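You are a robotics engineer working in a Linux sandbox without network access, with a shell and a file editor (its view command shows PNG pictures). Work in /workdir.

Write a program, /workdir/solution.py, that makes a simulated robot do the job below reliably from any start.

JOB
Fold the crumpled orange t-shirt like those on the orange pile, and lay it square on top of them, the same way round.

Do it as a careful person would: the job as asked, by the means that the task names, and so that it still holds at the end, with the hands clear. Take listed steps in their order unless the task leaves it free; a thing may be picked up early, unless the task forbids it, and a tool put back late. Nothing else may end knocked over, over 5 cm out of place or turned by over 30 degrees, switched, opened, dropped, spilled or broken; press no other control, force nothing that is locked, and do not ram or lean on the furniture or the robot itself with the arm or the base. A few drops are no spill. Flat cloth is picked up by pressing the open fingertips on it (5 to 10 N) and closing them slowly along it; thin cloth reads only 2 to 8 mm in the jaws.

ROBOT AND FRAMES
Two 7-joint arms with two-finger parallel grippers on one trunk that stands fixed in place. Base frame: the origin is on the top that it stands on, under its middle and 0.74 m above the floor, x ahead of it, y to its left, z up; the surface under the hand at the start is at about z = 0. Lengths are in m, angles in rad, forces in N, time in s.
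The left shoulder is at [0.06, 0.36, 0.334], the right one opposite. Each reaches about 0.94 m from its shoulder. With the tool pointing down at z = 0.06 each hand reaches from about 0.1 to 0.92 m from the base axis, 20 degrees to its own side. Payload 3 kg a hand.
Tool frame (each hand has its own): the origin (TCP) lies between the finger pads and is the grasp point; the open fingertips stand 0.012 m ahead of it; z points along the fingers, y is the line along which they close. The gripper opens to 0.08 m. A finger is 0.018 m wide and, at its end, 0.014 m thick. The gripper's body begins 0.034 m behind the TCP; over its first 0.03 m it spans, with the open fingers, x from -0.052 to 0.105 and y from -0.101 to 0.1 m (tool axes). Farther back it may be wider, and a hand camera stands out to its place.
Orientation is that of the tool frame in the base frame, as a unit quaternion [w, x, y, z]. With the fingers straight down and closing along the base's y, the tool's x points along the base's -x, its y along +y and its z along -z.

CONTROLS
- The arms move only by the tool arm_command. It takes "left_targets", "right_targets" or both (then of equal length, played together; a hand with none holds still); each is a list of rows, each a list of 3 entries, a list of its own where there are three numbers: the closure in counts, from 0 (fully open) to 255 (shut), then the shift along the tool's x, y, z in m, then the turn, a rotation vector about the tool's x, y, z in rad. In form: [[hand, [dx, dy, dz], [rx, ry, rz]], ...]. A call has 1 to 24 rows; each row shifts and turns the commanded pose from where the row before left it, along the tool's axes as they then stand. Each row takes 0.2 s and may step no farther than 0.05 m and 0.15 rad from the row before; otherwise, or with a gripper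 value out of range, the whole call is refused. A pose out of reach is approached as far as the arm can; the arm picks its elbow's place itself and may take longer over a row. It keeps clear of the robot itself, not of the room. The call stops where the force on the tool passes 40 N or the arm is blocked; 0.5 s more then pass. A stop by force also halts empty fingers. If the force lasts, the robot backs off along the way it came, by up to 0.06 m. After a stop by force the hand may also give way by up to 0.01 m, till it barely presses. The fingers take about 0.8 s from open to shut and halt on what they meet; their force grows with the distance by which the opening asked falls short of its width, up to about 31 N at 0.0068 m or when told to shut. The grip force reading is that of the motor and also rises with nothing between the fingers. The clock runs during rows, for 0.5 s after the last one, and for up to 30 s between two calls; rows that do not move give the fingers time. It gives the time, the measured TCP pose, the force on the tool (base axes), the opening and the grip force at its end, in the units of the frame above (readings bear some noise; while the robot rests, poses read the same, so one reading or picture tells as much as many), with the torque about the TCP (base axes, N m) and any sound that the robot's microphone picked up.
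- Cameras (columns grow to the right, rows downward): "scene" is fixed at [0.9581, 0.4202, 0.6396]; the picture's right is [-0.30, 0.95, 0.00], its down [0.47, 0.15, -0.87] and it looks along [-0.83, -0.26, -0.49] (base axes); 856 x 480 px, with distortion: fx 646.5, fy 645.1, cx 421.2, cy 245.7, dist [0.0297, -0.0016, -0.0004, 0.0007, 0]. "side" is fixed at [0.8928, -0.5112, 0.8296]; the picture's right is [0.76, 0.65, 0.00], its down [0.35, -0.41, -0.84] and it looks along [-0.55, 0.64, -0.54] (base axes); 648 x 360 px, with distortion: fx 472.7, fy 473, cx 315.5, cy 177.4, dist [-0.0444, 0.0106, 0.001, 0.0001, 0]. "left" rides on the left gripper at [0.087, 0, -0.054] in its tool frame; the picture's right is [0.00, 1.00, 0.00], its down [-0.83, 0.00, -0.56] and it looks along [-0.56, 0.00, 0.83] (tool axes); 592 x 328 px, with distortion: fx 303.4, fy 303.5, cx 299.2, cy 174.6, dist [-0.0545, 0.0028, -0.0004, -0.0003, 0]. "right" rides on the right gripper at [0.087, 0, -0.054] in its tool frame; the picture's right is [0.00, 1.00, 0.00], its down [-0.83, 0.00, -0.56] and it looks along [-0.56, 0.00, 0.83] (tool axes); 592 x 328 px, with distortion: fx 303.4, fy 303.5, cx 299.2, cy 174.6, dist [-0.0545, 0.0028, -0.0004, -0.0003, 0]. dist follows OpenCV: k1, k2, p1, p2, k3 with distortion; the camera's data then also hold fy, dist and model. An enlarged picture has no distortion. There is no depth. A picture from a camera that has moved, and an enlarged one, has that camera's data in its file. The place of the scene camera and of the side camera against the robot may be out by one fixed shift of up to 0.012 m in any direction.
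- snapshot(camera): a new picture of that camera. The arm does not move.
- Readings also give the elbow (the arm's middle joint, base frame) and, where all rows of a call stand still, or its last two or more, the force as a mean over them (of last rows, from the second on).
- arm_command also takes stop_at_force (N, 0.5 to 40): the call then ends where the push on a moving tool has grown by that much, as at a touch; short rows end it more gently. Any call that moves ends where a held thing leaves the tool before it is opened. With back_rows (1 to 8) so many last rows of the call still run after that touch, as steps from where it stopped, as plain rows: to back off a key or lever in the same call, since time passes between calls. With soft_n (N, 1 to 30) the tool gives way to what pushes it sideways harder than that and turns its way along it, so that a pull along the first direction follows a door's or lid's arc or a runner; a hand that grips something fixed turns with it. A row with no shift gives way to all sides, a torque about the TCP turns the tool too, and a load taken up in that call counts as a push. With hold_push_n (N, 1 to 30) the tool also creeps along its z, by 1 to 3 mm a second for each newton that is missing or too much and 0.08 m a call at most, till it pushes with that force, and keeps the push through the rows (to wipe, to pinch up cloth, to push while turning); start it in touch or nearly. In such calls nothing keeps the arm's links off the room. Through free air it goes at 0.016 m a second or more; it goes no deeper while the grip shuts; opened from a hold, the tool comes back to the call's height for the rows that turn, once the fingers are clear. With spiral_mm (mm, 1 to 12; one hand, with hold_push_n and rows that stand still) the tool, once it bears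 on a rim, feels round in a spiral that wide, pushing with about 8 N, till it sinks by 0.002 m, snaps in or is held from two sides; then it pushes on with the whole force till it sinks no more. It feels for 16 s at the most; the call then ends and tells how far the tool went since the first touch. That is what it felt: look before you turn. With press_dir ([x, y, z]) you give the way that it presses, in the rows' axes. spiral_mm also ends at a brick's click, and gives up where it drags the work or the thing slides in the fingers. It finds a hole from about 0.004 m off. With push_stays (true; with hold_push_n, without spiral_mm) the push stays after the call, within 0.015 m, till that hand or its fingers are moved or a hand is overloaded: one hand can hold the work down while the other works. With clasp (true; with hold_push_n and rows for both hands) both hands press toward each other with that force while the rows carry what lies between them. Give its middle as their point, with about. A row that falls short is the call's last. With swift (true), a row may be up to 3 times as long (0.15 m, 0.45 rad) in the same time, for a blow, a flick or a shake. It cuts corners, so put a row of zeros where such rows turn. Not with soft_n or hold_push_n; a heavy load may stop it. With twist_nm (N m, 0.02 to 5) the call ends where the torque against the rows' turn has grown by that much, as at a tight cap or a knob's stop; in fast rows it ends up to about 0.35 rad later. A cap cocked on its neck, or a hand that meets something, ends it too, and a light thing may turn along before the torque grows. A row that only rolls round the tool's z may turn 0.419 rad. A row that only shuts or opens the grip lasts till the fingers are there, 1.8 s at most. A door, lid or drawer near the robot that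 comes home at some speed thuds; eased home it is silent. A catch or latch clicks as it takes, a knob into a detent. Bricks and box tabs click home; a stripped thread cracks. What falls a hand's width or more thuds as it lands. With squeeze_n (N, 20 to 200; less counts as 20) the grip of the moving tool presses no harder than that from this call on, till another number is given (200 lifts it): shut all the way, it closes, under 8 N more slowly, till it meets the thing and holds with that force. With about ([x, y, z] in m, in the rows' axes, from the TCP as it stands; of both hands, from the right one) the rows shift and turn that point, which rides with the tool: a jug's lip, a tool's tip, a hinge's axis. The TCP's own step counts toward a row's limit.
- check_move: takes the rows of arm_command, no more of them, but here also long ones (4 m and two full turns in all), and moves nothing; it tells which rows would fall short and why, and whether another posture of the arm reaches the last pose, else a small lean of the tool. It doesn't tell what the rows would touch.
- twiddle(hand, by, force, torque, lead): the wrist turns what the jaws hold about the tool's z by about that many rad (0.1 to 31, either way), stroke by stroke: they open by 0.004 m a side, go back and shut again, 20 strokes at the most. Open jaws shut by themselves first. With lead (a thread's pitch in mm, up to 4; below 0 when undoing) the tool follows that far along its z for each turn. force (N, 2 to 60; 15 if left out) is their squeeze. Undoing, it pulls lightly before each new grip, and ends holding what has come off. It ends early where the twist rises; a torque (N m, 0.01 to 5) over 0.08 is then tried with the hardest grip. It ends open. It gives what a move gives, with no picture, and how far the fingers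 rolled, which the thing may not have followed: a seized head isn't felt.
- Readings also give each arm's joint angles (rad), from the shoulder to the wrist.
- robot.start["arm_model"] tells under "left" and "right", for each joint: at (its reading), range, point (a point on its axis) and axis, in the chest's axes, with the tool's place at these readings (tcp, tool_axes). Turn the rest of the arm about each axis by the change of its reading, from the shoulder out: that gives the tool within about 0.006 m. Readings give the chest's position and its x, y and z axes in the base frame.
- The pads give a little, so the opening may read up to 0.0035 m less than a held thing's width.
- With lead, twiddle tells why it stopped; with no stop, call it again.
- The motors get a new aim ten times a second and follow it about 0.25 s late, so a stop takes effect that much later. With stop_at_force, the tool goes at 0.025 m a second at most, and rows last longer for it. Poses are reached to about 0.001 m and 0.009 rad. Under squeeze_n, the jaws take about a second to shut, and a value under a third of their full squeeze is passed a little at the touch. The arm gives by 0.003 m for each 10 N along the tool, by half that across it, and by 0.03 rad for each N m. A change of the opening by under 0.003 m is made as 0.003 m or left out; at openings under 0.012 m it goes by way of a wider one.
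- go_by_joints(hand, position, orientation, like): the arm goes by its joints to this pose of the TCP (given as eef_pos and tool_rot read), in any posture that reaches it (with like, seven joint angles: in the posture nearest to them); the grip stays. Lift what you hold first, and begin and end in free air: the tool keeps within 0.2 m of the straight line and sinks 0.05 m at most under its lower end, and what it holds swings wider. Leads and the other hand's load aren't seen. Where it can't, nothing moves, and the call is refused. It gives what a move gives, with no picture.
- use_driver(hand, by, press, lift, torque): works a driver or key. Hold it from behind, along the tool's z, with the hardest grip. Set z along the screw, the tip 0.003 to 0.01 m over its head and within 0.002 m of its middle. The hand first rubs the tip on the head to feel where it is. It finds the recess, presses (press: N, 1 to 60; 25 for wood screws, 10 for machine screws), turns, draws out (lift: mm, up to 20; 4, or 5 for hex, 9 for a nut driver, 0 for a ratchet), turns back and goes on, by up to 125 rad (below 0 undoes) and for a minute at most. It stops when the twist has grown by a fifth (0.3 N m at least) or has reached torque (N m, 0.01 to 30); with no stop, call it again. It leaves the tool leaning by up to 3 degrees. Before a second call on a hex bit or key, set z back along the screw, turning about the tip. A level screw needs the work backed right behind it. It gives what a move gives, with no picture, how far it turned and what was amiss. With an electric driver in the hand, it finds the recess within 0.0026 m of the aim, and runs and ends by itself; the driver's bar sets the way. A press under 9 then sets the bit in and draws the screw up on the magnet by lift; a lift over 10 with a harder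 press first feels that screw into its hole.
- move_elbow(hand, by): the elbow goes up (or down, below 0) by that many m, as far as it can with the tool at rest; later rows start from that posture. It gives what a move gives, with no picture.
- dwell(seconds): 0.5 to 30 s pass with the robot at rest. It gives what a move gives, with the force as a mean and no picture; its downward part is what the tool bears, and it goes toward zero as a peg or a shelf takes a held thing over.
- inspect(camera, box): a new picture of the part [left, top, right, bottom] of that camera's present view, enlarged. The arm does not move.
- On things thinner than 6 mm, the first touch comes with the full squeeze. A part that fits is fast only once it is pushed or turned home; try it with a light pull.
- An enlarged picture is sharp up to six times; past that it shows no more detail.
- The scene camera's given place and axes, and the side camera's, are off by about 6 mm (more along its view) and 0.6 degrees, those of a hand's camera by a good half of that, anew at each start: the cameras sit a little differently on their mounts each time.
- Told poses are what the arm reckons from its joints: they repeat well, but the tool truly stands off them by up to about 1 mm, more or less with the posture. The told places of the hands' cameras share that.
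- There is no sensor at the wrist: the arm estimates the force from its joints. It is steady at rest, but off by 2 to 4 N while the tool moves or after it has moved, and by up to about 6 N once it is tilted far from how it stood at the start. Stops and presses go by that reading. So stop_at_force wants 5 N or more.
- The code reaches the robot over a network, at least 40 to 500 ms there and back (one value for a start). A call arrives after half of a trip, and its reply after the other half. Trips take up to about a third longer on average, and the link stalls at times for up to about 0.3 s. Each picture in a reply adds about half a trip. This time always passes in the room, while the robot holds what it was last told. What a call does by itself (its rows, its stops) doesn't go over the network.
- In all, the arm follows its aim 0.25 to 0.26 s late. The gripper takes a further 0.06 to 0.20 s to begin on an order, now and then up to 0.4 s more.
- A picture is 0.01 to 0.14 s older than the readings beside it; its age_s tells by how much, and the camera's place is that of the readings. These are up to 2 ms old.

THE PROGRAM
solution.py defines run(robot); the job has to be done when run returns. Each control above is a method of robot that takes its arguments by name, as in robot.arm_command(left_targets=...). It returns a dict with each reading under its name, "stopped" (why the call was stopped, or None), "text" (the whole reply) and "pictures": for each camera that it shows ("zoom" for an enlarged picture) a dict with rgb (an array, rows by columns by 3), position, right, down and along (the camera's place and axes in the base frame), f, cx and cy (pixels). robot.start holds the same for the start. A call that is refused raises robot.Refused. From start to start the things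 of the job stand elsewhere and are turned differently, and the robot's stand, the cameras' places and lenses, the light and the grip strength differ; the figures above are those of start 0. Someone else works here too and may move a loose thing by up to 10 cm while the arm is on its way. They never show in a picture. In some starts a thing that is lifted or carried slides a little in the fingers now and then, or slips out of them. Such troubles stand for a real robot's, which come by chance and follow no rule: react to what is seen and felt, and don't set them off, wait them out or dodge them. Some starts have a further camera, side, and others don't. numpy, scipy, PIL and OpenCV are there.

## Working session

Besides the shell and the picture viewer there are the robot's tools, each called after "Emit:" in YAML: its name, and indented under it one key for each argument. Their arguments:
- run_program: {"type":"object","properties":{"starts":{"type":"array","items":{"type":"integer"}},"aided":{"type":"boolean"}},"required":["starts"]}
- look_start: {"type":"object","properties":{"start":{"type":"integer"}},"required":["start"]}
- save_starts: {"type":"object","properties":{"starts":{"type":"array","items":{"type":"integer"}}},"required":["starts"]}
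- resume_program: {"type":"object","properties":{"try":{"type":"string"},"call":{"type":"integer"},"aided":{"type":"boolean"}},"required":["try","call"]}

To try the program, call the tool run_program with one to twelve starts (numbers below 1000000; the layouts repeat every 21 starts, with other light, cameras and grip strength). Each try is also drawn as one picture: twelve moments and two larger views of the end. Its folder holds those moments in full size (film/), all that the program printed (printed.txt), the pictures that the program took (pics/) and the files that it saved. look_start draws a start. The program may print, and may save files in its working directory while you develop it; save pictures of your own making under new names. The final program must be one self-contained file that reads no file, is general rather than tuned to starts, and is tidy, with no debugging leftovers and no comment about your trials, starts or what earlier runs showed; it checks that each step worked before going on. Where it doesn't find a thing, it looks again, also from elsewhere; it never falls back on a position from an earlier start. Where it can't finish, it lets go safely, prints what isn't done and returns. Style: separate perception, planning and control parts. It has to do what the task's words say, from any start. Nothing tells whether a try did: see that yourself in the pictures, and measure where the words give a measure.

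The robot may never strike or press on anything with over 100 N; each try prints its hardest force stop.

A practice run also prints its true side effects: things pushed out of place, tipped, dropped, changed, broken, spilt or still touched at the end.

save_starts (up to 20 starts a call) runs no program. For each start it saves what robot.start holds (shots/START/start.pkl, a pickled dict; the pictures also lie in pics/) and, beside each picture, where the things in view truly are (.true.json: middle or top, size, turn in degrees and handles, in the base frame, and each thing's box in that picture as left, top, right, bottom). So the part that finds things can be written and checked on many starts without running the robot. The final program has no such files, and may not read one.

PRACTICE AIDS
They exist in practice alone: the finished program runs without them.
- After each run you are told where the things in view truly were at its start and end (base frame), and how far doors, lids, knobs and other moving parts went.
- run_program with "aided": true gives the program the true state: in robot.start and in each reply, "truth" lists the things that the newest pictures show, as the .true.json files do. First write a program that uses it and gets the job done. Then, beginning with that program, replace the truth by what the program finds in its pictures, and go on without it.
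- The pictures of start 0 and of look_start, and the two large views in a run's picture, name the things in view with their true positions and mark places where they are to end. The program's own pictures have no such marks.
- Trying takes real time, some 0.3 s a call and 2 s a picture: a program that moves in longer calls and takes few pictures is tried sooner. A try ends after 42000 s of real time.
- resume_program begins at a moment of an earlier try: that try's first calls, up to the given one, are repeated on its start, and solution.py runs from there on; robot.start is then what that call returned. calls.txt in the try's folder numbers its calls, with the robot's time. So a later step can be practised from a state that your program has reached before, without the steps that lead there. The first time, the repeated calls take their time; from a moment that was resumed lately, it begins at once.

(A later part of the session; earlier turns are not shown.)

```bash
cd /workdir; cat src/c_plan.py
```

```text
# ======================================================================== planning

DOWN = np.diag([-1.0, 1.0, -1.0])
OPEN = 0.08
FIXED, PRESSING, HOLDING, LOOSE = (0, 0, 0), (0.35, 0.2, 0.03), (0.3, 0.3, 0.3), (1.0, 0.6, 0.6)


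def attitude(yaw, lean):
    """Tool axes for fingers that point down, turned by yaw and then tipped toward lean (x, y in rad)."""
    zero = np.zeros_like(yaw)
    tip = Rotation.from_rotvec(np.stack([lean[..., 1], -lean[..., 0], zero], -1).reshape(-1, 3))
    turn = Rotation.from_rotvec(np.stack([zero, zero, yaw], -1).reshape(-1, 3))
    return (tip * turn).as_matrix().reshape(np.shape(yaw) + (3, 3)) @ DOWN


def at(point, height):
    return np.array([point[0], point[1], height])


class Key:
    """A wanted pose on a hand's route: x, y, z, yaw and lean.

    Yaw, pitch and roll may give by about their slack where the arms need it, x and y by their play.
    The yaw of a key with a grasp counts from the yaw of that grasp, so that the cloth isn't wrung.
    """

    def __init__(self, position, yaw=0.0, lean=(0.0, 0.0), slack=LOOSE, grasp=None, play=0.0):
        self.wanted = np.array([*position, yaw, *lean], float)
        self.slack = np.array([play, play, 0, *slack], float)
        self.parent, self.inherited = grasp, np.array([0, 0, 0, 1, 0, 0])

    @property
    def position(self):
        return self.wanted[:3]

    def above(self, height, slack=FIXED):
        """A key so much higher, whose attitude counts from this one's."""
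        key = Key((0, 0, height), slack=slack)
        key.wanted[:3] += self.position
        key.parent, key.inherited = self, np.array([0, 0, 0, 1, 1, 1])
        return key


class Detour(Key):
    """The middle of a stretch through free air, which may lie off the straight way."""

    def __init__(self):
        super().__init__((0, 0, 0))
        self.slack[:3] = 0.08


@dataclass
class Leg:
    """A straight stretch of a route. Hands without a key stay; ease starts and ends it gently."""
    stage: str
    keys: dict
    speed: float = 0.45
    opening: float = None
    ease: bool = False
    poses: dict = None


@dataclass
class Route:
    legs: list = field(default_factory=list)
    cost: float = 0.0

    def add(self, *arguments, **options):
        self.legs.append(Leg(*arguments, **options))

    def travel(self, stage, keys, opening):
        self.add(stage, {side: Detour() for side in keys}, speed=0.6, opening=opening)
        self.add(stage, keys, speed=0.6)

    def last(self, side):
        return [leg.keys[side] for leg in self.legs if side in leg.keys][-1]

    def stage(self, *names):
        return [leg for leg in self.legs if leg.stage in names]

    def widen(self, by):
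        """Moves the hands apart while they lay the cloth down and let go."""
        for leg in self.stage('lay', 'leave'):
            leg.poses = {side: pose + [0, SIGN[side] * by / 2, 0, 0, 0, 0] for side, pose in leg.poses.items()}


class ArmModel:
    """Both arms: follows tool paths by least joint motion and tells where they would run into trouble."""
    HAND_BALLS = np.array([[0, 0, -0.25, 0.05], [0, 0, -0.185, 0.05], [0, 0, -0.12, 0.05],
                           *[[0, y, -0.066, 0.036] for y in (-0.072, -0.024, 0.024, 0.072)],
                           [0.05, 0, -0.07, 0.022], [0.088, 0, -0.056, 0.022], [-0.036, 0, -0.08, 0.02],
                           [0, -0.03, -0.01, 0.02], [0, 0.03, -0.01, 0.02]])
    HAND_CORNERS = np.array([*[[x, y, -0.034] for x in (-0.025, 0.025) for y in (-0.101, 0, 0.101)],
                             [0.105, 0, -0.04], [-0.052, 0, -0.045]])
    MAST_BALLS = np.array([[-0.12 * z, 0, z] for z in np.arange(0.05, 0.8, 0.07)])
    ARM_RADII = np.array([0.095, 0.075] + [0.065] * 5 + [0.06] * 7)
    GAP = 0.035

    def __init__(self, start):
        def part(name):
            return np.array([start['arm_model'][side][name] for side in SIDES], float)

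        chest, axes = np.array(start['chest position']), np.array(start['chest axes'])
        points = chest + np.concatenate([part('point'), part('tcp')[:, None]], 1) @ axes
        self.shoulders, self.links = points[:, 0], np.diff(points, axis=1)
        self.rest, self.axes = part('at'), part('axis') @ axes
        self.tool = (part('tool_axes') @ axes).swapaxes(1, 2)
        self.cross = np.cross(np.eye(3), self.axes[..., None, :])
        self.low, self.high = part('range')[..., 0] + 0.14, part('range')[..., 1] - 0.12
        self.low[:, 3], self.low[:, 5] = 0.62, 0.38     # an arm stays bent and its wrist unflipped
        self.low[:, 6], self.high[:, 6] = self.low[:, 6] + 0.15, self.high[:, 6] - 0.15

    def easy_yaw(self, side, position):
        """The yaw in the middle of the wrist's range."""
        return heading(position - self.shoulders[SIDES.index(side)]) - SIGN[side] * np.pi / 4

    def pose_of(self, side, position, axes, joints):
        """A measured pose as position, yaw and lean; the last joint tells how far the wrist is wound."""
        lean = unit(axes[:2, 2]) * np.arccos(np.clip(-axes[2, 2], -1, 1))
        yaw = heading((attitude(0.0, lean) @ DOWN).T @ -axes[:, 0])
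        wound = self.easy_yaw(side, position) + SIGN[side] * (joints[6] - (self.low + self.high)[0, 6] / 2)
        return np.array([*position, wound + wrapped(yaw - wound), *lean])

    def plain_posture(self, side, position, joints):
        """Joint angles like the given ones, but with the elbow straight above the arm's line."""
        bearing = -SIGN[side] * heading(position - self.shoulders[SIDES.index(side)])
        return [bearing, joints[1], 0.0, joints[3], 0.0, joints[5], bearing]

    def _forward(self, joints):
        """The joints' places and then the TCP, the joints' axes, and the tool's axes."""
        angle = (joints - self.rest)[..., None, None]
        frames = np.eye(3) + np.sin(angle) * self.cross + (1 - np.cos(angle)) * (self.cross @ self.cross)
        for index in range(1, 7):
            frames[..., index, :, :] = frames[..., index - 1, :, :] @ frames[..., index, :, :]
        links = np.einsum('...ij,...j->...i', frames, self.links)
        points = self.shoulders[:, None] + np.cumsum(np.insert(links, 0, 0, axis=-2), -2)
        return points, np.einsum('...ij,...j->...i', frames, self.axes), frames[..., -1, :, :] @ self.tool

    def _track(self, joints, positions, tools):
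        """The joint angles along paths given as (path, time, hand, ...)."""
        joints, history = np.broadcast_to(joints, (len(positions), 2, 7)), []
        for position, tool in zip(positions.swapaxes(0, 1), tools.swapaxes(0, 1)):
            for _ in range(2):
                points, axes, now = self._forward(joints)
                error = np.concatenate([position - points[..., -1, :], np.cross(now, tool, axis=-2).sum(-1) / 2], -1)
                jacobian = np.concatenate([np.cross(axes, points[..., -1:, :] - points[..., :-1, :]), axes], -1)
                square = jacobian.swapaxes(-1, -2) @ jacobian + 6e-4 * np.eye(6)
                joints = joints + (jacobian @ np.linalg.solve(square, error[..., None]))[..., 0].clip(-0.5, 0.5)
            history.append(joints)
        return np.stack(history, 1)

    def _balls(self, points, axes):
        """Centres of the balls that cover each arm from its base to its wrist."""
        shoulder, upper, elbow, wrist = (points[..., index, :] for index in (0, 2, 3, 5))
        balls = [shoulder * [1, 1, 0.15], shoulder * [1, 1, 0.6]]
        balls += [shoulder + side * 0.055 * axes[..., 1, :] for side in (-1, 1)]
        balls += [shoulder + share * (upper - shoulder) for share in (0.35, 0.7, 1)]
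        balls += [elbow + side * 0.05 * axes[..., 3, :] for side in (-1, 1)]
        balls += [elbow + share * (wrist - elbow) for share in (0.25, 0.5, 0.75)]
        balls += [wrist + side * 0.03 * axes[..., 5, :] for side in (-1, 1)]
        return np.stack(balls, -2)

    def troubles(self, joints, poses, pile):
        """For paths (path, time, hand, pose): by how much each kind of margin is missed, 1 being little."""
        def excess(amounts):
            return np.linalg.norm(np.maximum(amounts, 0).reshape(poses.shape[:2] + (-1,)), axis=-1)

        def crowding(first, second, reach):
            squares = ((first ** 2).sum(-1)[..., None] + (second ** 2).sum(-1)[..., None, :]
                       - 2 * first @ second.swapaxes(-1, -2))
            return excess(reach + self.GAP - np.sqrt(np.maximum(squares, 0)))

        positions, tools = poses[..., :3], attitude(poses[..., 3], poses[..., 4:])
        joints = self._track(joints, positions, tools)
        points, axes, _ = self._forward(joints)
        hand, corners = (positions[..., None, :] + local[:, :3] @ tools.swapaxes(-1, -2)
                         for local in (self.HAND_BALLS, self.HAND_CORNERS))
        arm, hand_radii = self._balls(points, axes), self.HAND_BALLS[:, 3]
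        whole, radii = np.concatenate([arm, hand], -2), np.append(self.ARM_RADII, hand_radii)
        kinds = [excess(np.maximum(self.low - joints, joints - self.high)) / 0.03,
                 excess(np.linalg.norm(points[..., -1, :] - positions, axis=-1) - 0.006) / 0.004,
                 crowding(whole[:, :, 0], whole[:, :, 1], radii[:, None] + radii) / 0.005,
                 crowding(hand, arm[..., :7, :], hand_radii[:, None] + self.ARM_RADII[:7] - 0.01) / 0.005,
                 crowding(whole, self.MAST_BALLS, radii[:, None] + 0.04) / 0.005,
                 excess(0.015 - corners[..., 2]) / 0.003]
        if pile is not None:
            above = corners[..., 2] - PILE_HEIGHT
            kinds.append(excess(0.015 - np.maximum(pile.distance(corners[..., :2]), above)) / 0.003)
            # Past the pile the room is unknown: nothing goes there low down or beside the shoulder.
            past = whole[..., 1] + radii - max(pile.centre[1] + 0.17, self.shoulders[0, 1] + 0.14)
            unknown = np.maximum(0.12 - (whole[..., 2] - radii), 0.08 - (whole[..., 0] - radii))
            kinds.append(excess(np.minimum(past, unknown)) / 0.01)
        return np.stack(kinds, -1)


class RouteFitter:
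    """Bends a route's keys so that both arms can follow it, clear of everything."""

    def __init__(self, model, route, poses, joints, pile):
        self.model, self.route, self.joints, self.pile = model, route, joints, pile
        self.keys, self.sides = [Key(pose[:3], pose[3], pose[4:], FIXED) for pose in poses], list(SIDES)
        self.index = [[0, 1]]
        for leg in route.legs:
            self.index.append([self._enter(side, leg.keys[side]) if side in leg.keys else before
                               for side, before in zip(SIDES, self.index[-1])])
        self.wanted = np.array([key.wanted for key in self.keys])
        self.slack = np.array([key.slack for key in self.keys])
        self.free = self.slack > 0
        self.starts = np.unique([self._first_guess(dict(zip(SIDES, flips)))
                                 for flips in ((0, 0), (0, 1), (1, 0), (1, 1))], axis=0)
        steps = abs(np.diff(self._corners(self._poses(self.starts)[1]), axis=1))
        needed = np.maximum(np.linalg.norm(steps[..., :3], axis=-1) / 0.11, steps[..., 3] / 0.55).max((0, 2))
        self.times = np.concatenate([leg + np.arange(1, count + 1) / count
                                     for leg, count in enumerate(np.ceil(needed + 1e-6))])

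    def _enter(self, side, key):
        if key not in self.keys:
            if key.parent:
                self._enter(side, key.parent)
            self.keys.append(key)
            self.sides.append(side)
        return self.keys.index(key)

    def _first_guess(self, flips):
        """The jaws can close either way round: the way that is easier for the wrist, or the other."""
        bends = np.zeros_like(self.wanted)
        for index, (key, side) in enumerate(zip(self.keys, self.sides)):
            if key.slack[3] and not key.parent and not isinstance(key, Detour):
                off = self.model.easy_yaw(side, key.position) - key.wanted[3]
                rest = wrapped(2 * off) / 2
                flip = flips[side] and any(other.parent is key for other in self.keys)
                bends[index, 3] = off - rest + flip * np.pi * np.sign(rest)
        return bends[self.free]

    def _poses(self, unknowns):
        bends = np.zeros((len(unknowns),) + self.wanted.shape)
        bends[:, self.free] = unknowns
        poses = self.wanted + bends
        for index, key in enumerate(self.keys):
            if key.parent:
                poses[:, index] += key.inherited * poses[:, self.keys.index(key.parent)]
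        return bends, poses

    def _corners(self, poses):
        """Both hands' poses at the start and at the end of each leg."""
        corners = poses[:, self.index]
        for leg, row in enumerate(self.index):
            for hand, index in enumerate(row):
                if isinstance(self.keys[index], Detour):
                    corners[:, leg, hand] += (corners[:, leg - 1, hand] + corners[:, leg + 1, hand]) / 2
        return corners

    def _troubles(self, poses):
        corners, leg = self._corners(poses), np.ceil(self.times - 1e-9).astype(int)
        share = (leg - self.times)[:, None, None]
        return self.model.troubles(self.joints, corners[:, leg] * (1 - share) + corners[:, leg - 1] * share, self.pile)

    def _residuals(self, unknowns):
        bends, poses = self._poses(unknowns.reshape(-1, unknowns.shape[-1]))
        bends[..., 3] = wrapped(2 * bends[..., 3]) / 2
        bends[..., 4:] = turned(bends[..., 4:], -poses[..., 3])
        values = np.hstack([bends[:, self.free] / self.slack[self.free], self._troubles(poses).reshape(len(poses), -1)])
        return values.reshape(unknowns.shape[:-1] + (-1,))

    def fit(self):
        """Sets the poses of the route's legs. Gives the route, or None if the arms can't follow it."""
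        probe = np.tile([0.002] * 3 + [0.01] * 3, (len(self.keys), 1))[self.free]
        starts = self.starts[np.argsort((self._residuals(self.starts) ** 2).sum(-1))]
        results = []
        for start in starts[:3]:
            bends, cost = minimise(self._residuals, start[None], probe, rounds=10)
            results.append((cost[0], self._poses(bends)[1]))
            if cost[0] < 6:
                break
        self.route.cost, poses = min(results, key=lambda result: result[0])
        for leg, corner in zip(self.route.legs, self._corners(poses)[0, 1:]):
            leg.poses = {side: pose for side, pose in zip(SIDES, corner) if side in leg.keys}
        self.worst = self._troubles(poses)[0]
        return self.route if self.worst.max() < 2.5 else None


@dataclass
class Spot:
    """Where to pinch: the jaws close across the way inward, from that opening, on cloth that high."""
    point: np.ndarray
    inward: np.ndarray
    height: float = 0.0
    opening: float = 0.05

    @classmethod
    def at_corner(cls, point, inward):
        return cls(point + 0.022 * inward, inward)


class Planner:
    """Draws up the routes of the job's moves, in a work area beside the pile."""
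    HANG_HEIGHT = 0.62
    RELEASE_HEIGHT = 0.02

    def __init__(self, pile):
        self.pile = pile
        self.middle = min(0.0, pile.centre[1] - 0.39)
        self.far_line = min(0.68, pile.centre[0] + 0.34)
        self.trail_line = 0.42

    @staticmethod
    def look_keys(shift=0.0):
        return {side: Key((0.363, SIGN[side] * 0.2 + shift, 0.64), 0.0, (-0.35, 0.0), FIXED) for side in SIDES}

    @staticmethod
    def aside_key(side):
        """Out of the other hand's way, looking at the work area."""
        return Key((0.40, SIGN[side] * 0.38, 0.58), 0.0, (-0.3, -SIGN[side] * 0.4), FIXED)

    @staticmethod
    def _reach(route, spots):
        """Down to the spots from above. Gives the grasps."""
        grasps = {side: Key(at(spot.point, spot.height + 0.021), heading(spot.inward), slack=PRESSING)
                  for side, spot in spots.items()}
        route.travel('reach', {side: key.above(0.1, HOLDING) for side, key in grasps.items()},
                     max(spot.opening for spot in spots.values()))
        route.add('reach', {side: key.above(0.03) for side, key in grasps.items()}, speed=0.35)
        route.add('reach', grasps, speed=0.15)
        return grasps

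    @staticmethod
    def _let_go(route, ends):
        route.add('leave', ends, opening=0.035)
        route.add('leave', {side: key.above(0.04) for side, key in ends.items()}, speed=0.2)
        route.add('leave', {side: key.above(0.13, LOOSE) for side, key in ends.items()})

    @classmethod
    def _finish(cls, route):
        """Both hands let go, rise clear of the cloth and go back to look."""
        cls._let_go(route, {side: route.last(side) for side in SIDES})
        route.travel('return', cls.look_keys(), OPEN)
        return route

    @classmethod
    def to_look(cls, poses, shift=0.0):
        route = Route()
        low = {side: Key(pose[:3], pose[3], pose[4:], FIXED) for side, pose in poses.items() if pose[2] < 0.15}
        if low:
            cls._let_go(route, low)
        route.travel('return', cls.look_keys(shift), OPEN)
        return route

    def put_down(self, poses, holding):
        """The hands that hold cloth lower it onto the work area; a free hand gets out of the way."""
        route = Route()
        now = {side: Key(pose[:3], pose[3], pose[4:], FIXED) for side, pose in poses.items()}
        for side in set(SIDES) - set(holding):
            route.add('lay', {side: now[side].above(0.08, LOOSE)})
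            route.travel('lay', {side: self.aside_key(side)}, OPEN)
        shift = [self.trail_line, self.middle] - np.mean([poses[side][:2] for side in holding], axis=0)
        for height in (max(poses[side][2] for side in holding), 0.06):
            route.add('lay', {side: Key(at(poses[side][:2] + shift, height), grasp=now[side]) for side in holding},
                      speed=0.25)
        return route

    def trail(self, spot, let_go):
        """The right hand hangs the cloth up and lowers it slantwise, so that its lowest point trails."""
        route = Route()
        route.add('reach', {'left': self.aside_key('left')}, speed=0.6)
        grasp = self._reach(route, {'right': spot})['right']
        start = np.array([self.trail_line, self.middle + 0.1])
        turn = wrapped(2 * (np.pi / 2 - heading(spot.inward))) / 2
        route.add('lift', {'right': Key(at((2 * spot.point + start) / 3, 0.33), turn / 2, grasp=grasp)})
        top = Key(at(start, self.HANG_HEIGHT), turn, grasp=grasp)
        route.add('lift', {'right': top}, speed=0.3, ease=True)
        for height in (0.2, 0.05)[:1 + let_go]:
            place = at(start - LEFTWARD * (self.HANG_HEIGHT - height) * 0.95, height)
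            route.add('lay', {'right': Key(place, turn, grasp=grasp)}, speed=0.35)
        if let_go:
            self._let_go(route, {'right': route.last('right')})
        return route

    def spread(self, spots, places, hold):
        """Both hands hang the cloth up by two points and lay it down, dragging it away from the robot.

        A hand without a spot holds its point already.
        """
        route = Route()
        grasps = self._reach(route, spots)
        points = {side: spots[side].point if side in spots else places[side][:2] for side in SIDES}
        swing = wrapped(np.pi / 2 - heading(points['left'] - points['right']))
        middle = min(hold.bias, self.pile.centre[1] - 0.145 - hold.leftmost)
        end = min(0.31 + hold.depth, self.far_line)
        start = end - hold.depth - 0.05

        def yaw(side, share=1.0, extra=0.0):
            """Turned so far toward the yaw at which the pleat in the jaws points at the other hand."""
            if side not in spots:
                return -SIGN[side] * np.pi / 2 + extra
            facing = -SIGN[side] * np.pi / 2 - swing
            return share * (swing + wrapped(2 * (facing - heading(spots[side].inward))) / 2) + extra

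        def keys(x, z, pitch=0.0, toe=0.0, slack=HOLDING):
            return {side: Key((x, middle + SIGN[side] * hold.span / 2, z), yaw(side, extra=-SIGN[side] * toe),
                              -AHEAD * pitch, slack, grasps.get(side)) for side in SIDES}

        hang = keys(max(start, 0.3), hold.depth + 0.07, slack=LOOSE)
        route.add('lift', {side: Key(at(points[side] * 0.6 + hang[side].position[:2] * 0.4 + 0.04 * AHEAD,
                                        max(0.55 * hold.depth, places[side][2] * (side not in spots))),
                                     yaw(side, 0.4), grasp=grasps.get(side), play=0.015)
                           for side in SIDES}, speed=0.35)
        route.add('lift', hang, speed=0.35)
        for rise in (0.08, 0.0):
            route.add('lay', {side: key.above(rise) for side, key in hang.items()}, speed=0.7)
        route.add('lay', keys(start, hold.depth + 0.04, slack=LOOSE), speed=0.15, ease=True)
        route.add('lay', keys(end - 0.08, 0.07, 0.3), speed=0.35)
        route.add('lay', keys(end, self.RELEASE_HEIGHT, 0.25, 0.4), speed=0.15)
        return self._finish(route)

    def fold(self, spots, ends, turns):
        """Both hands carry their spots over to the ends, low enough not to roll the crease along."""
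        route = Route()
        grasps = self._reach(route, spots)
        for stage, share, rise in (('lift', 0.25, 0.2), ('lift', 0.55, 0.26), ('lay', 1.0, 0.0)):
            keys = {}
            for side, spot in spots.items():
                way = ends[side] - spot.point
                height = self.RELEASE_HEIGHT + 0.004 + 2 * spot.height + rise * np.linalg.norm(way)
                keys[side] = Key(at(spot.point + share * way, height), share * turns[side],
                                 -unit(way) * 0.3 * share, HOLDING, grasps[side])
            route.add(stage, keys, speed=0.2)
        return self._finish(route)

    def turn_onto_pile(self, spots, packet, end):
        """Both hands lift the packet by its fold, turn it, and lay it from the pile's collar end on.

        The point between the hands comes to the given end.
        """
        route = Route()
        grasps = self._reach(route, spots)
        turn = wrapped(self.pile.angle - packet.angle)
        way, length = direction(self.pile.angle), packet.size[0] - 0.035
        between = (spots['left'].point + spots['right'].point) / 2

        def keys(point, z, share=1.0, pitch=0.0, slack=HOLDING):
            return {side: Key(at(point + turned(spot.point - between, share * turn), z), share * turn,
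                              -way * pitch, slack, grasps[side]) for side, spot in spots.items()}

        raised, clear = between + direction(packet.angle) * 0.45 * length, PILE_HEIGHT + length + 0.085
        route.add('lift', keys(raised, 0.75 * length, 0.0), speed=0.3)
        route.add('lift', keys(raised, clear, 0.0), speed=0.25)
        approach = np.array([self.trail_line, self.middle + 0.1])
        for share in (1 / 3, 2 / 3, 1.0):
            route.add('lay', keys(raised + share * (approach - raised), clear, share), speed=0.2)
        route.add('lay', keys(end - way * (length + 0.01), clear - 0.02, pitch=0.4), speed=0.15, ease=True)
        route.add('lay', keys(end - way * 0.06, PILE_HEIGHT + 0.075, pitch=0.45), speed=0.2)
        route.add('lay', keys(end, PILE_HEIGHT + 0.035, pitch=0.3), speed=0.1)
        return self._finish(route)


@dataclass
class Hold:
    """A way to hang the shirt between the hands, with its measures."""
    span: float             # the hands' distance, with the cloth still slack
    taut: float             # the farthest that they are moved apart
    depth: float            # how far the cloth hangs below them
    leftmost: float         # how far it reaches to the left of their middle
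    bias: float = 0.0       # where their middle lies best for the next move


HOLDS = {('hem', 'sleeve'): Hold(0.28, 0.36, 0.495, 0.27, -0.02),
         ('sleeve', 'hem'): Hold(0.28, 0.36, 0.495, 0.245, 0.02),
         ('hem', 'hem'): Hold(0.27, 0.34, 0.46, 0.27),
         ('sleeve', 'sleeve'): Hold(0.44, 0.52, 0.353, 0.27)}


def corner_pairs(shirt):
    """The pairs of corners, for the left and the right hand, by which to lay the shirt down, best first.

    It falls flattest from a side's hem corner and sleeve, and when it turns over on the way. It ends
    face down if the hem corner of the wearer's left is in the left hand, or the other in the right.
    """
    corners = {(name, sign): shirt.corner(name, sign) for name in ('hem', 'sleeve') for sign in (1, -1)}
    rated = []
    for left, right in itertools.permutations(corners, 2):
        if left[0] != right[0] and left[1] != right[1]:
            continue
        line = corners[left].point - corners[right].point
        flips = (shirt.region.centre - corners[right].point) @ turned(line, -np.pi / 2) > 0
        face_up = left[1] * shirt.left == (-1 if left[0] == 'hem' else 1)
        swing = wrapped(np.pi / 2 - heading(line))
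        cost = (corners[left].doubt + corners[right].doubt + swing ** 2 + 5 * (left[0] == right[0])
                + 1.5 * face_up + 5 * (shirt.open and not flips))
        if cost < 16 and abs(swing) < 2.0:
            rated.append((cost, {'left': corners[left], 'right': corners[right]}, HOLDS[left[0], right[0]]))
    return [entry[1:] for entry in sorted(rated, key=lambda entry: entry[0])]
```

```bash
cd /workdir; cat src/b_percept.py
```

```text
# ======================================================================== perception

CELL = 0.002
TABLE_ORIGIN = np.array([0.07, -0.75])
TABLE_CELLS = np.moveaxis(np.indices((400, 790)), 0, -1) * CELL + TABLE_ORIGIN
CLOTH_HEIGHT = 0.005
PILE_HEIGHT = 0.04


def signed_distance(mask):
    """Distance of each cell from the mask's edge in m, below zero inside."""
    mask = mask.astype(np.uint8)
    inside, outside = (cv2.distanceTransform(m, cv2.DIST_L2, 5) for m in (mask, 1 - mask))
    return (np.minimum(outside, 1e3) - np.minimum(inside, 1e3) + mask - 0.5) * CELL


def pieces(mask, least):
    """The connected parts of a mask with at least so many square metres, largest first."""
    labels, _ = ndimage.label(mask)
    areas = np.bincount(labels.ravel())[1:] * CELL ** 2
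    return [labels == 1 + index for index in np.argsort(-areas) if areas[index] >= least]


class Region:
    """A connected area of a level plane, given as a mask of cells."""

    def __init__(self, mask, origin=TABLE_ORIGIN):
        self.mask, self.origin = mask, origin
        self.points = np.argwhere(mask) * CELL + origin
        self.area = len(self.points) * CELL ** 2
        self.centre = self.points.mean(0)
        contours = cv2.findContours(mask.astype(np.uint8), cv2.RETR_EXTERNAL, cv2.CHAIN_APPROX_NONE)[0]
        self.outline = max(contours, key=len)[:, 0, ::-1] * CELL + origin
        self._distance = signed_distance(mask)

    def distance(self, points):
        cells = np.moveaxis((np.asarray(points) - self.origin) / CELL, -1, 0)
        flat = ndimage.map_coordinates(self._distance, cells.reshape(2, -1), order=1, mode='nearest')
        return flat.reshape(cells.shape[1:])

    def samples(self, count):
        return self.outline[np.linspace(0, len(self.outline), count, endpoint=False).astype(int)]

    def inward(self, point, radius=0.04):
        """The way into the area from a point of its outline."""
        near = self.points[np.linalg.norm(self.points - point, axis=1) < radius]
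        return unit(near.mean(0) - point)

    def farthest(self, way):
        """The point of the outline that lies farthest along a way."""
        reach = self.outline @ way
        end = self.outline[reach > reach.max() - 0.006]
        return end[np.linalg.norm(end - end.mean(0), axis=1).argmin()]

    def reach(self, point, way, band):
        """How far the area reaches from a point along a way, as a mean over a band so wide to either side."""
        along, across = turned(self.points - point, -heading(way)).T
        lanes = [abs(across - lane) < CELL for lane in np.linspace(-band, band, 7)]
        return np.median([along[lane].max(initial=0.0) for lane in lanes])

    def corner_near(self, point, spread):
        """The corner of the outline that best matches an expected one, and its bluntness (0..1)."""
        size = round(0.025 / CELL)
        disc = cv2.getStructuringElement(cv2.MORPH_ELLIPSE, (2 * size + 1, 2 * size + 1))
        filled = cv2.filter2D(self.mask.astype(np.float32), -1, disc / disc.sum())
        blunt = 2 * filled[tuple(np.round((self.outline - self.origin) / CELL).astype(int).T)]
        best = np.argmin(blunt + 0.2 * (np.linalg.norm(self.outline - point, axis=1) / spread) ** 2)
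        return self.outline[best], blunt[best]


def pattern_region():
    half = np.array(list(PATTERN.values()))
    origin = np.array([-0.6, -0.4])
    polygon = (np.vstack([half, half[::-1] * [-1, 1]]) - origin) / CELL
    mask = np.zeros((600, 640), np.uint8)
    cv2.fillPoly(mask, [np.round(polygon[:, ::-1]).astype(np.int32)], 1)
    return Region(mask > 0, origin)


SHIRT = pattern_region()


def project(picture, points):
    """Pixels of points of the base frame; those behind or far beside the camera lie outside."""
    offset = points - picture['position']
    depth = np.maximum(offset @ picture['along'], 1e-6)
    plane = np.stack([offset @ picture['right'], offset @ picture['down']], -1) / depth[..., None]
    radius2 = (plane ** 2).sum(-1, keepdims=True)
    k1, k2 = picture['dist'][:2]
    pixels = picture['f'] * plane * (1 + k1 * radius2 + k2 * radius2 ** 2) + [picture['cx'], picture['cy']]
    return np.where(radius2 < 2.0, pixels, -1e3).astype(np.float32)


def classify(picture):
    """Three masks of a hand camera's picture: orange, the print's teal, and not hidden by fingers."""
    red, green, blue = np.moveaxis(cv2.GaussianBlur(picture['rgb'], (0, 0), 0.7) + 2.0, -1, 0)
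    orange = (red > 1.45 * green) & (red > 1.9 * blue) & (green > 1.15 * blue) & (red > 35)
    teal = (blue > 1.3 * red) & (green > 1.25 * red) & (abs(green - blue) < 0.25 * green) & (green > 30)
    rows, columns = np.indices(orange.shape)
    fingers = ((rows - picture['cy'] > 0.30 * picture['f'])
               & (abs(columns - picture['cx']) > 0.26 * picture['f']))
    return np.dstack([orange, teal, ~fingers]).astype(np.float32)


class View:
    """What the hand cameras see of the table, drawn onto level planes."""

    def __init__(self, pictures):
        self.cameras = [(picture, classify(picture)) for picture in pictures]

    def plane(self, height):
        """Masks of orange and of teal at a height. An edge lies midway between the cameras' edges."""
        points = np.dstack([TABLE_CELLS, np.full(TABLE_CELLS.shape[:2], height)])
        orange, teal = 0.0, 0.0
        for picture, masks in self.cameras:
            drawn = cv2.remap(masks, project(picture, points), None, cv2.INTER_LINEAR) > 0.5
            trust = np.clip(-signed_distance(drawn[..., 2]), 0, 0.03)
            orange += trust * np.clip(signed_distance(drawn[..., 0]), -0.015, 0.015)
            teal += trust * np.clip(signed_distance(drawn[..., 1]), -0.015, 0.015)
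        return orange < 0, teal < 0

    def garments(self, height):
        """The orange things at a height, largest first, each with the teal points of its print."""
        orange, teal = self.plane(height)
        found = []
        for mask in pieces(ndimage.binary_opening(orange), least=0.006):
            hull = cv2.convexHull(np.argwhere(mask)[:, ::-1].astype(np.int32))
            inside = cv2.fillConvexPoly(np.zeros(mask.shape, np.uint8), hull, 1) > 0
            printed = ndimage.binary_opening(teal & inside)
            mask = ndimage.binary_fill_holes(mask | inside & (signed_distance(printed) < 0.03))
            found.append((Region(mask), TABLE_CELLS[printed & (printed.sum() * CELL ** 2 > 0.0003)]))
        return found


@dataclass
class Box:
    """A rectangle of the plane: its middle, the heading of its length, its length and width."""
    centre: np.ndarray
    angle: float
    size: np.ndarray

    @classmethod
    def around(cls, points, angle, trim=0.0):
        """The rectangle at a heading round points; trim is the share that may stick out at each edge."""
        low, high = np.quantile(turned(points, -angle), [trim, 1 - trim], axis=0)
        return cls(turned((low + high) / 2, angle), angle, (high - low) / (1 - 2 * trim))

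    def point(self, along, across):
        return self.centre + turned(np.array([along, across]), self.angle)

    def distance(self, points):
        excess = abs(turned(points - self.centre, -self.angle)) - self.size / 2
        return np.linalg.norm(np.maximum(excess, 0), axis=-1) + np.minimum(excess.max(-1), 0)


def square_heading(points, near):
    """The heading, within 45 degrees of a given one, of the smallest rectangle round points."""
    angle = np.radians(cv2.minAreaRect(points.astype(np.float32))[2])
    return near + wrapped(4 * (angle - near)) / 4


def find_pile(view):
    """The pile's top, headed from the collar to the fold, and the middle of its print; or None."""
    footprint = np.any([region.mask for region, _ in view.garments(CLOTH_HEIGHT)], axis=0)
    for region, teal in view.garments(PILE_HEIGHT):
        points = TABLE_CELLS[region.mask & footprint]
        if len(teal) * CELL ** 2 < 0.001 or len(points) * CELL ** 2 < 0.03:
            continue
        box = Box.around(points, square_heading(points, heading(teal.mean(0) - points.mean(0))))
        if (abs(box.size - [LENGTH / 2, 0.22]) < 0.045).all() and region.area > 0.8 * box.size.prod():
            return box, teal.mean(0)
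    return None


def find_shirt(view, pile):
    """The cloth that lies beside the pile and the teal points of its print; or None."""
    beside = pile.distance(TABLE_CELLS) > 0.03
    found = []
    for region, teal in view.garments(CLOTH_HEIGHT):
        if pile.distance(region.points).min() > 0:
            found.append((region, teal))
        else:
            found += [(Region(mask), teal[pile.distance(teal) > 0.03])
                      for mask in pieces(region.mask & beside, least=0.004)]
    return max(found, key=lambda item: item[0].area, default=None)


def unpack(lie):
    """A lie is the pattern's pose (x, y, turn), the line along which a part is turned over (angle,
    offset), and how that part lies off its mirror image (loss into the crease, slip along it, twist).
    """
    x, y, turn, angle, offset, loss, slip, twist = np.moveaxis(lie[..., None], -2, 0)
    normal = direction(angle)
    pivot = SHIRT.centre + normal * (offset - normal @ SHIRT.centre)[..., None]
    return np.stack([x, y], -1), turn, angle, pivot, np.stack([loss, slip], -1), twist


def creased(lie, points):
    """Where points of the pattern lie on the table."""
    origin, turn, angle, pivot, shift, twist = unpack(lie)
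    lower = turned(points - pivot, -angle)
    upper = np.minimum(turned(lower - shift, twist) * [-1, 1], [0, np.inf])
    return origin + turned(pivot + turned(np.where(lower[..., :1] > 0, upper, lower), angle), turn)


def layers(lie, points):
    """The points of the pattern's plane in both layers at points of the table, and how far past the crease."""
    origin, turn, angle, pivot, shift, twist = unpack(lie)
    lower = turned(points - origin, -turn)
    local = turned(lower - pivot, -angle)
    return lower, pivot + turned(turned(local * [-1, 1], -twist) + shift, angle), local[..., 0]


def outline_errors(lie, region, count=110):
    """How far the seen outline is from the lie's, and how far the lie's sticks out of the seen one."""
    lower, upper, beyond = layers(lie, region.samples(count))
    seen = np.maximum(np.minimum(SHIRT.distance(lower), SHIRT.distance(upper)), beyond)
    return np.concatenate([seen, np.maximum(region.distance(creased(lie, SHIRT.samples(count))), 0)], -1)


def fit_lie(region, teal, creases):
    """The lie that best explains an outline and its print, from creases given as (angle, offset)."""
    def residuals(lie):
        errors = outline_errors(lie, region) / 0.006
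        parts = [errors / (1 + errors ** 2) ** 0.25, (lie[..., 5:] - [0.03, 0, 0]) / [0.03, 0.02, 0.08],
                 np.minimum(lie[..., 5:6], 0) / 0.002]
        if len(teal):
            off = np.linalg.norm(creased(lie, PRINT_CENTRE[None]) - teal.mean(0), axis=-1)
            parts.append(np.maximum(off - leeway, 0) / 0.005)
        return np.concatenate(parts, -1)

    leeway = 0.01 + PRINT_RADIUS * max(1 - len(teal) * CELL ** 2 / PRINT_AREA, 0)
    starts = np.array([(0, 0, turn, *crease, 0.04, 0, 0) for crease in creases
                       for turn in np.arange(24) * np.pi / 12])
    starts[:, :2] = region.samples(60).mean(0) - creased(starts, SHIRT.samples(60)).mean(1)
    starts = starts[np.argsort((residuals(starts) ** 2).sum(-1))[:64]]
    lies, costs = minimise(residuals, starts, np.array([1, 1, 4, 4, 1, 1, 1, 4]) * 1e-3, rounds=16)
    return lies[costs.argmin()]


@dataclass
class Corner:
    """A corner of the shirt: where it is, the way into the cloth, and the doubt (0 and up) that it can be taken."""
    point: np.ndarray
    inward: np.ndarray
    doubt: float


class Shirt:
    """The shirt as it lies: its pattern fitted to its outline, open or with one crease."""
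    NO_CREASE = [(0.0, 1.0)]
    CREASES = [(angle, SHIRT.centre @ direction(angle) + offset)
               for angle in np.linspace(-np.pi / 2, np.pi / 2, 13) for offset in np.arange(-0.18, 0.2, 0.04)]

    def __init__(self, region, teal):
        self.region = region
        self.lie = fit_lie(region, teal, self.NO_CREASE)
        self.open = self._misfit() < 0.016
        if not self.open:
            self.lie = fit_lie(region, teal, self.CREASES)
        self.misfit = self._misfit()
        self.left = self._left_sign(teal)

    def _misfit(self):
        return abs(outline_errors(self.lie, self.region)).mean()

    def point(self, across, up):
        return creased(self.lie, np.array([[across, up]]))[0]

    @property
    def up(self):
        return unit(self.point(0, 0.1) - self.point(0, 0))

    def unevenness(self):
        """How far the outline is off the pattern's along the hem and the neck, and half of that elsewhere."""
        samples = SHIRT.samples(200)
        weights = np.where(abs(samples[:, 0]) < 0.12, 1.0, 0.4)
        return (weights * abs(self.region.distance(creased(self.lie, samples)))).max()

    def _mixed(self, points):
        """Whether two distant parts of the pattern lie on each other at or next to these points."""
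        lower, upper, _ = layers(self.lie, points)
        return ((np.maximum(SHIRT.distance(lower), SHIRT.distance(upper)) < 0.005)
                & (np.linalg.norm(lower - upper, axis=-1) > 0.11))

    def _left_sign(self, teal):
        """The sign of the pattern's across on the wearer's left; 0 where the print would be covered."""
        ring = PRINT_CENTRE + PRINT_RADIUS * direction(np.arange(12) * np.pi / 6)
        shown = len(teal) > 0
        if not shown and self._mixed(creased(self.lie, ring)).mean() > 0.5:
            return 0
        turned_over = PRINT_CENTRE @ direction(self.lie[3]) > self.lie[4] + self.lie[5] / 2
        return 1 if shown != turned_over else -1

    def corner(self, name, sign):
        expected = self.point(*(np.array(PATTERN[name]) * [sign, 1]))
        point, blunt = self.region.corner_near(expected, spread=0.035)
        inward = self.region.inward(point)
        under_fingers = point + turned(inward * 0.025, np.array([-0.5, 0.0, 0.5]))
        doubt = (np.linalg.norm(point - expected) / 0.035) ** 2 + (max(blunt - 0.55, 0) / 0.15) ** 2
        return Corner(point, inward, doubt + 8 * self._mixed(np.vstack([expected, under_fingers])).sum())
```

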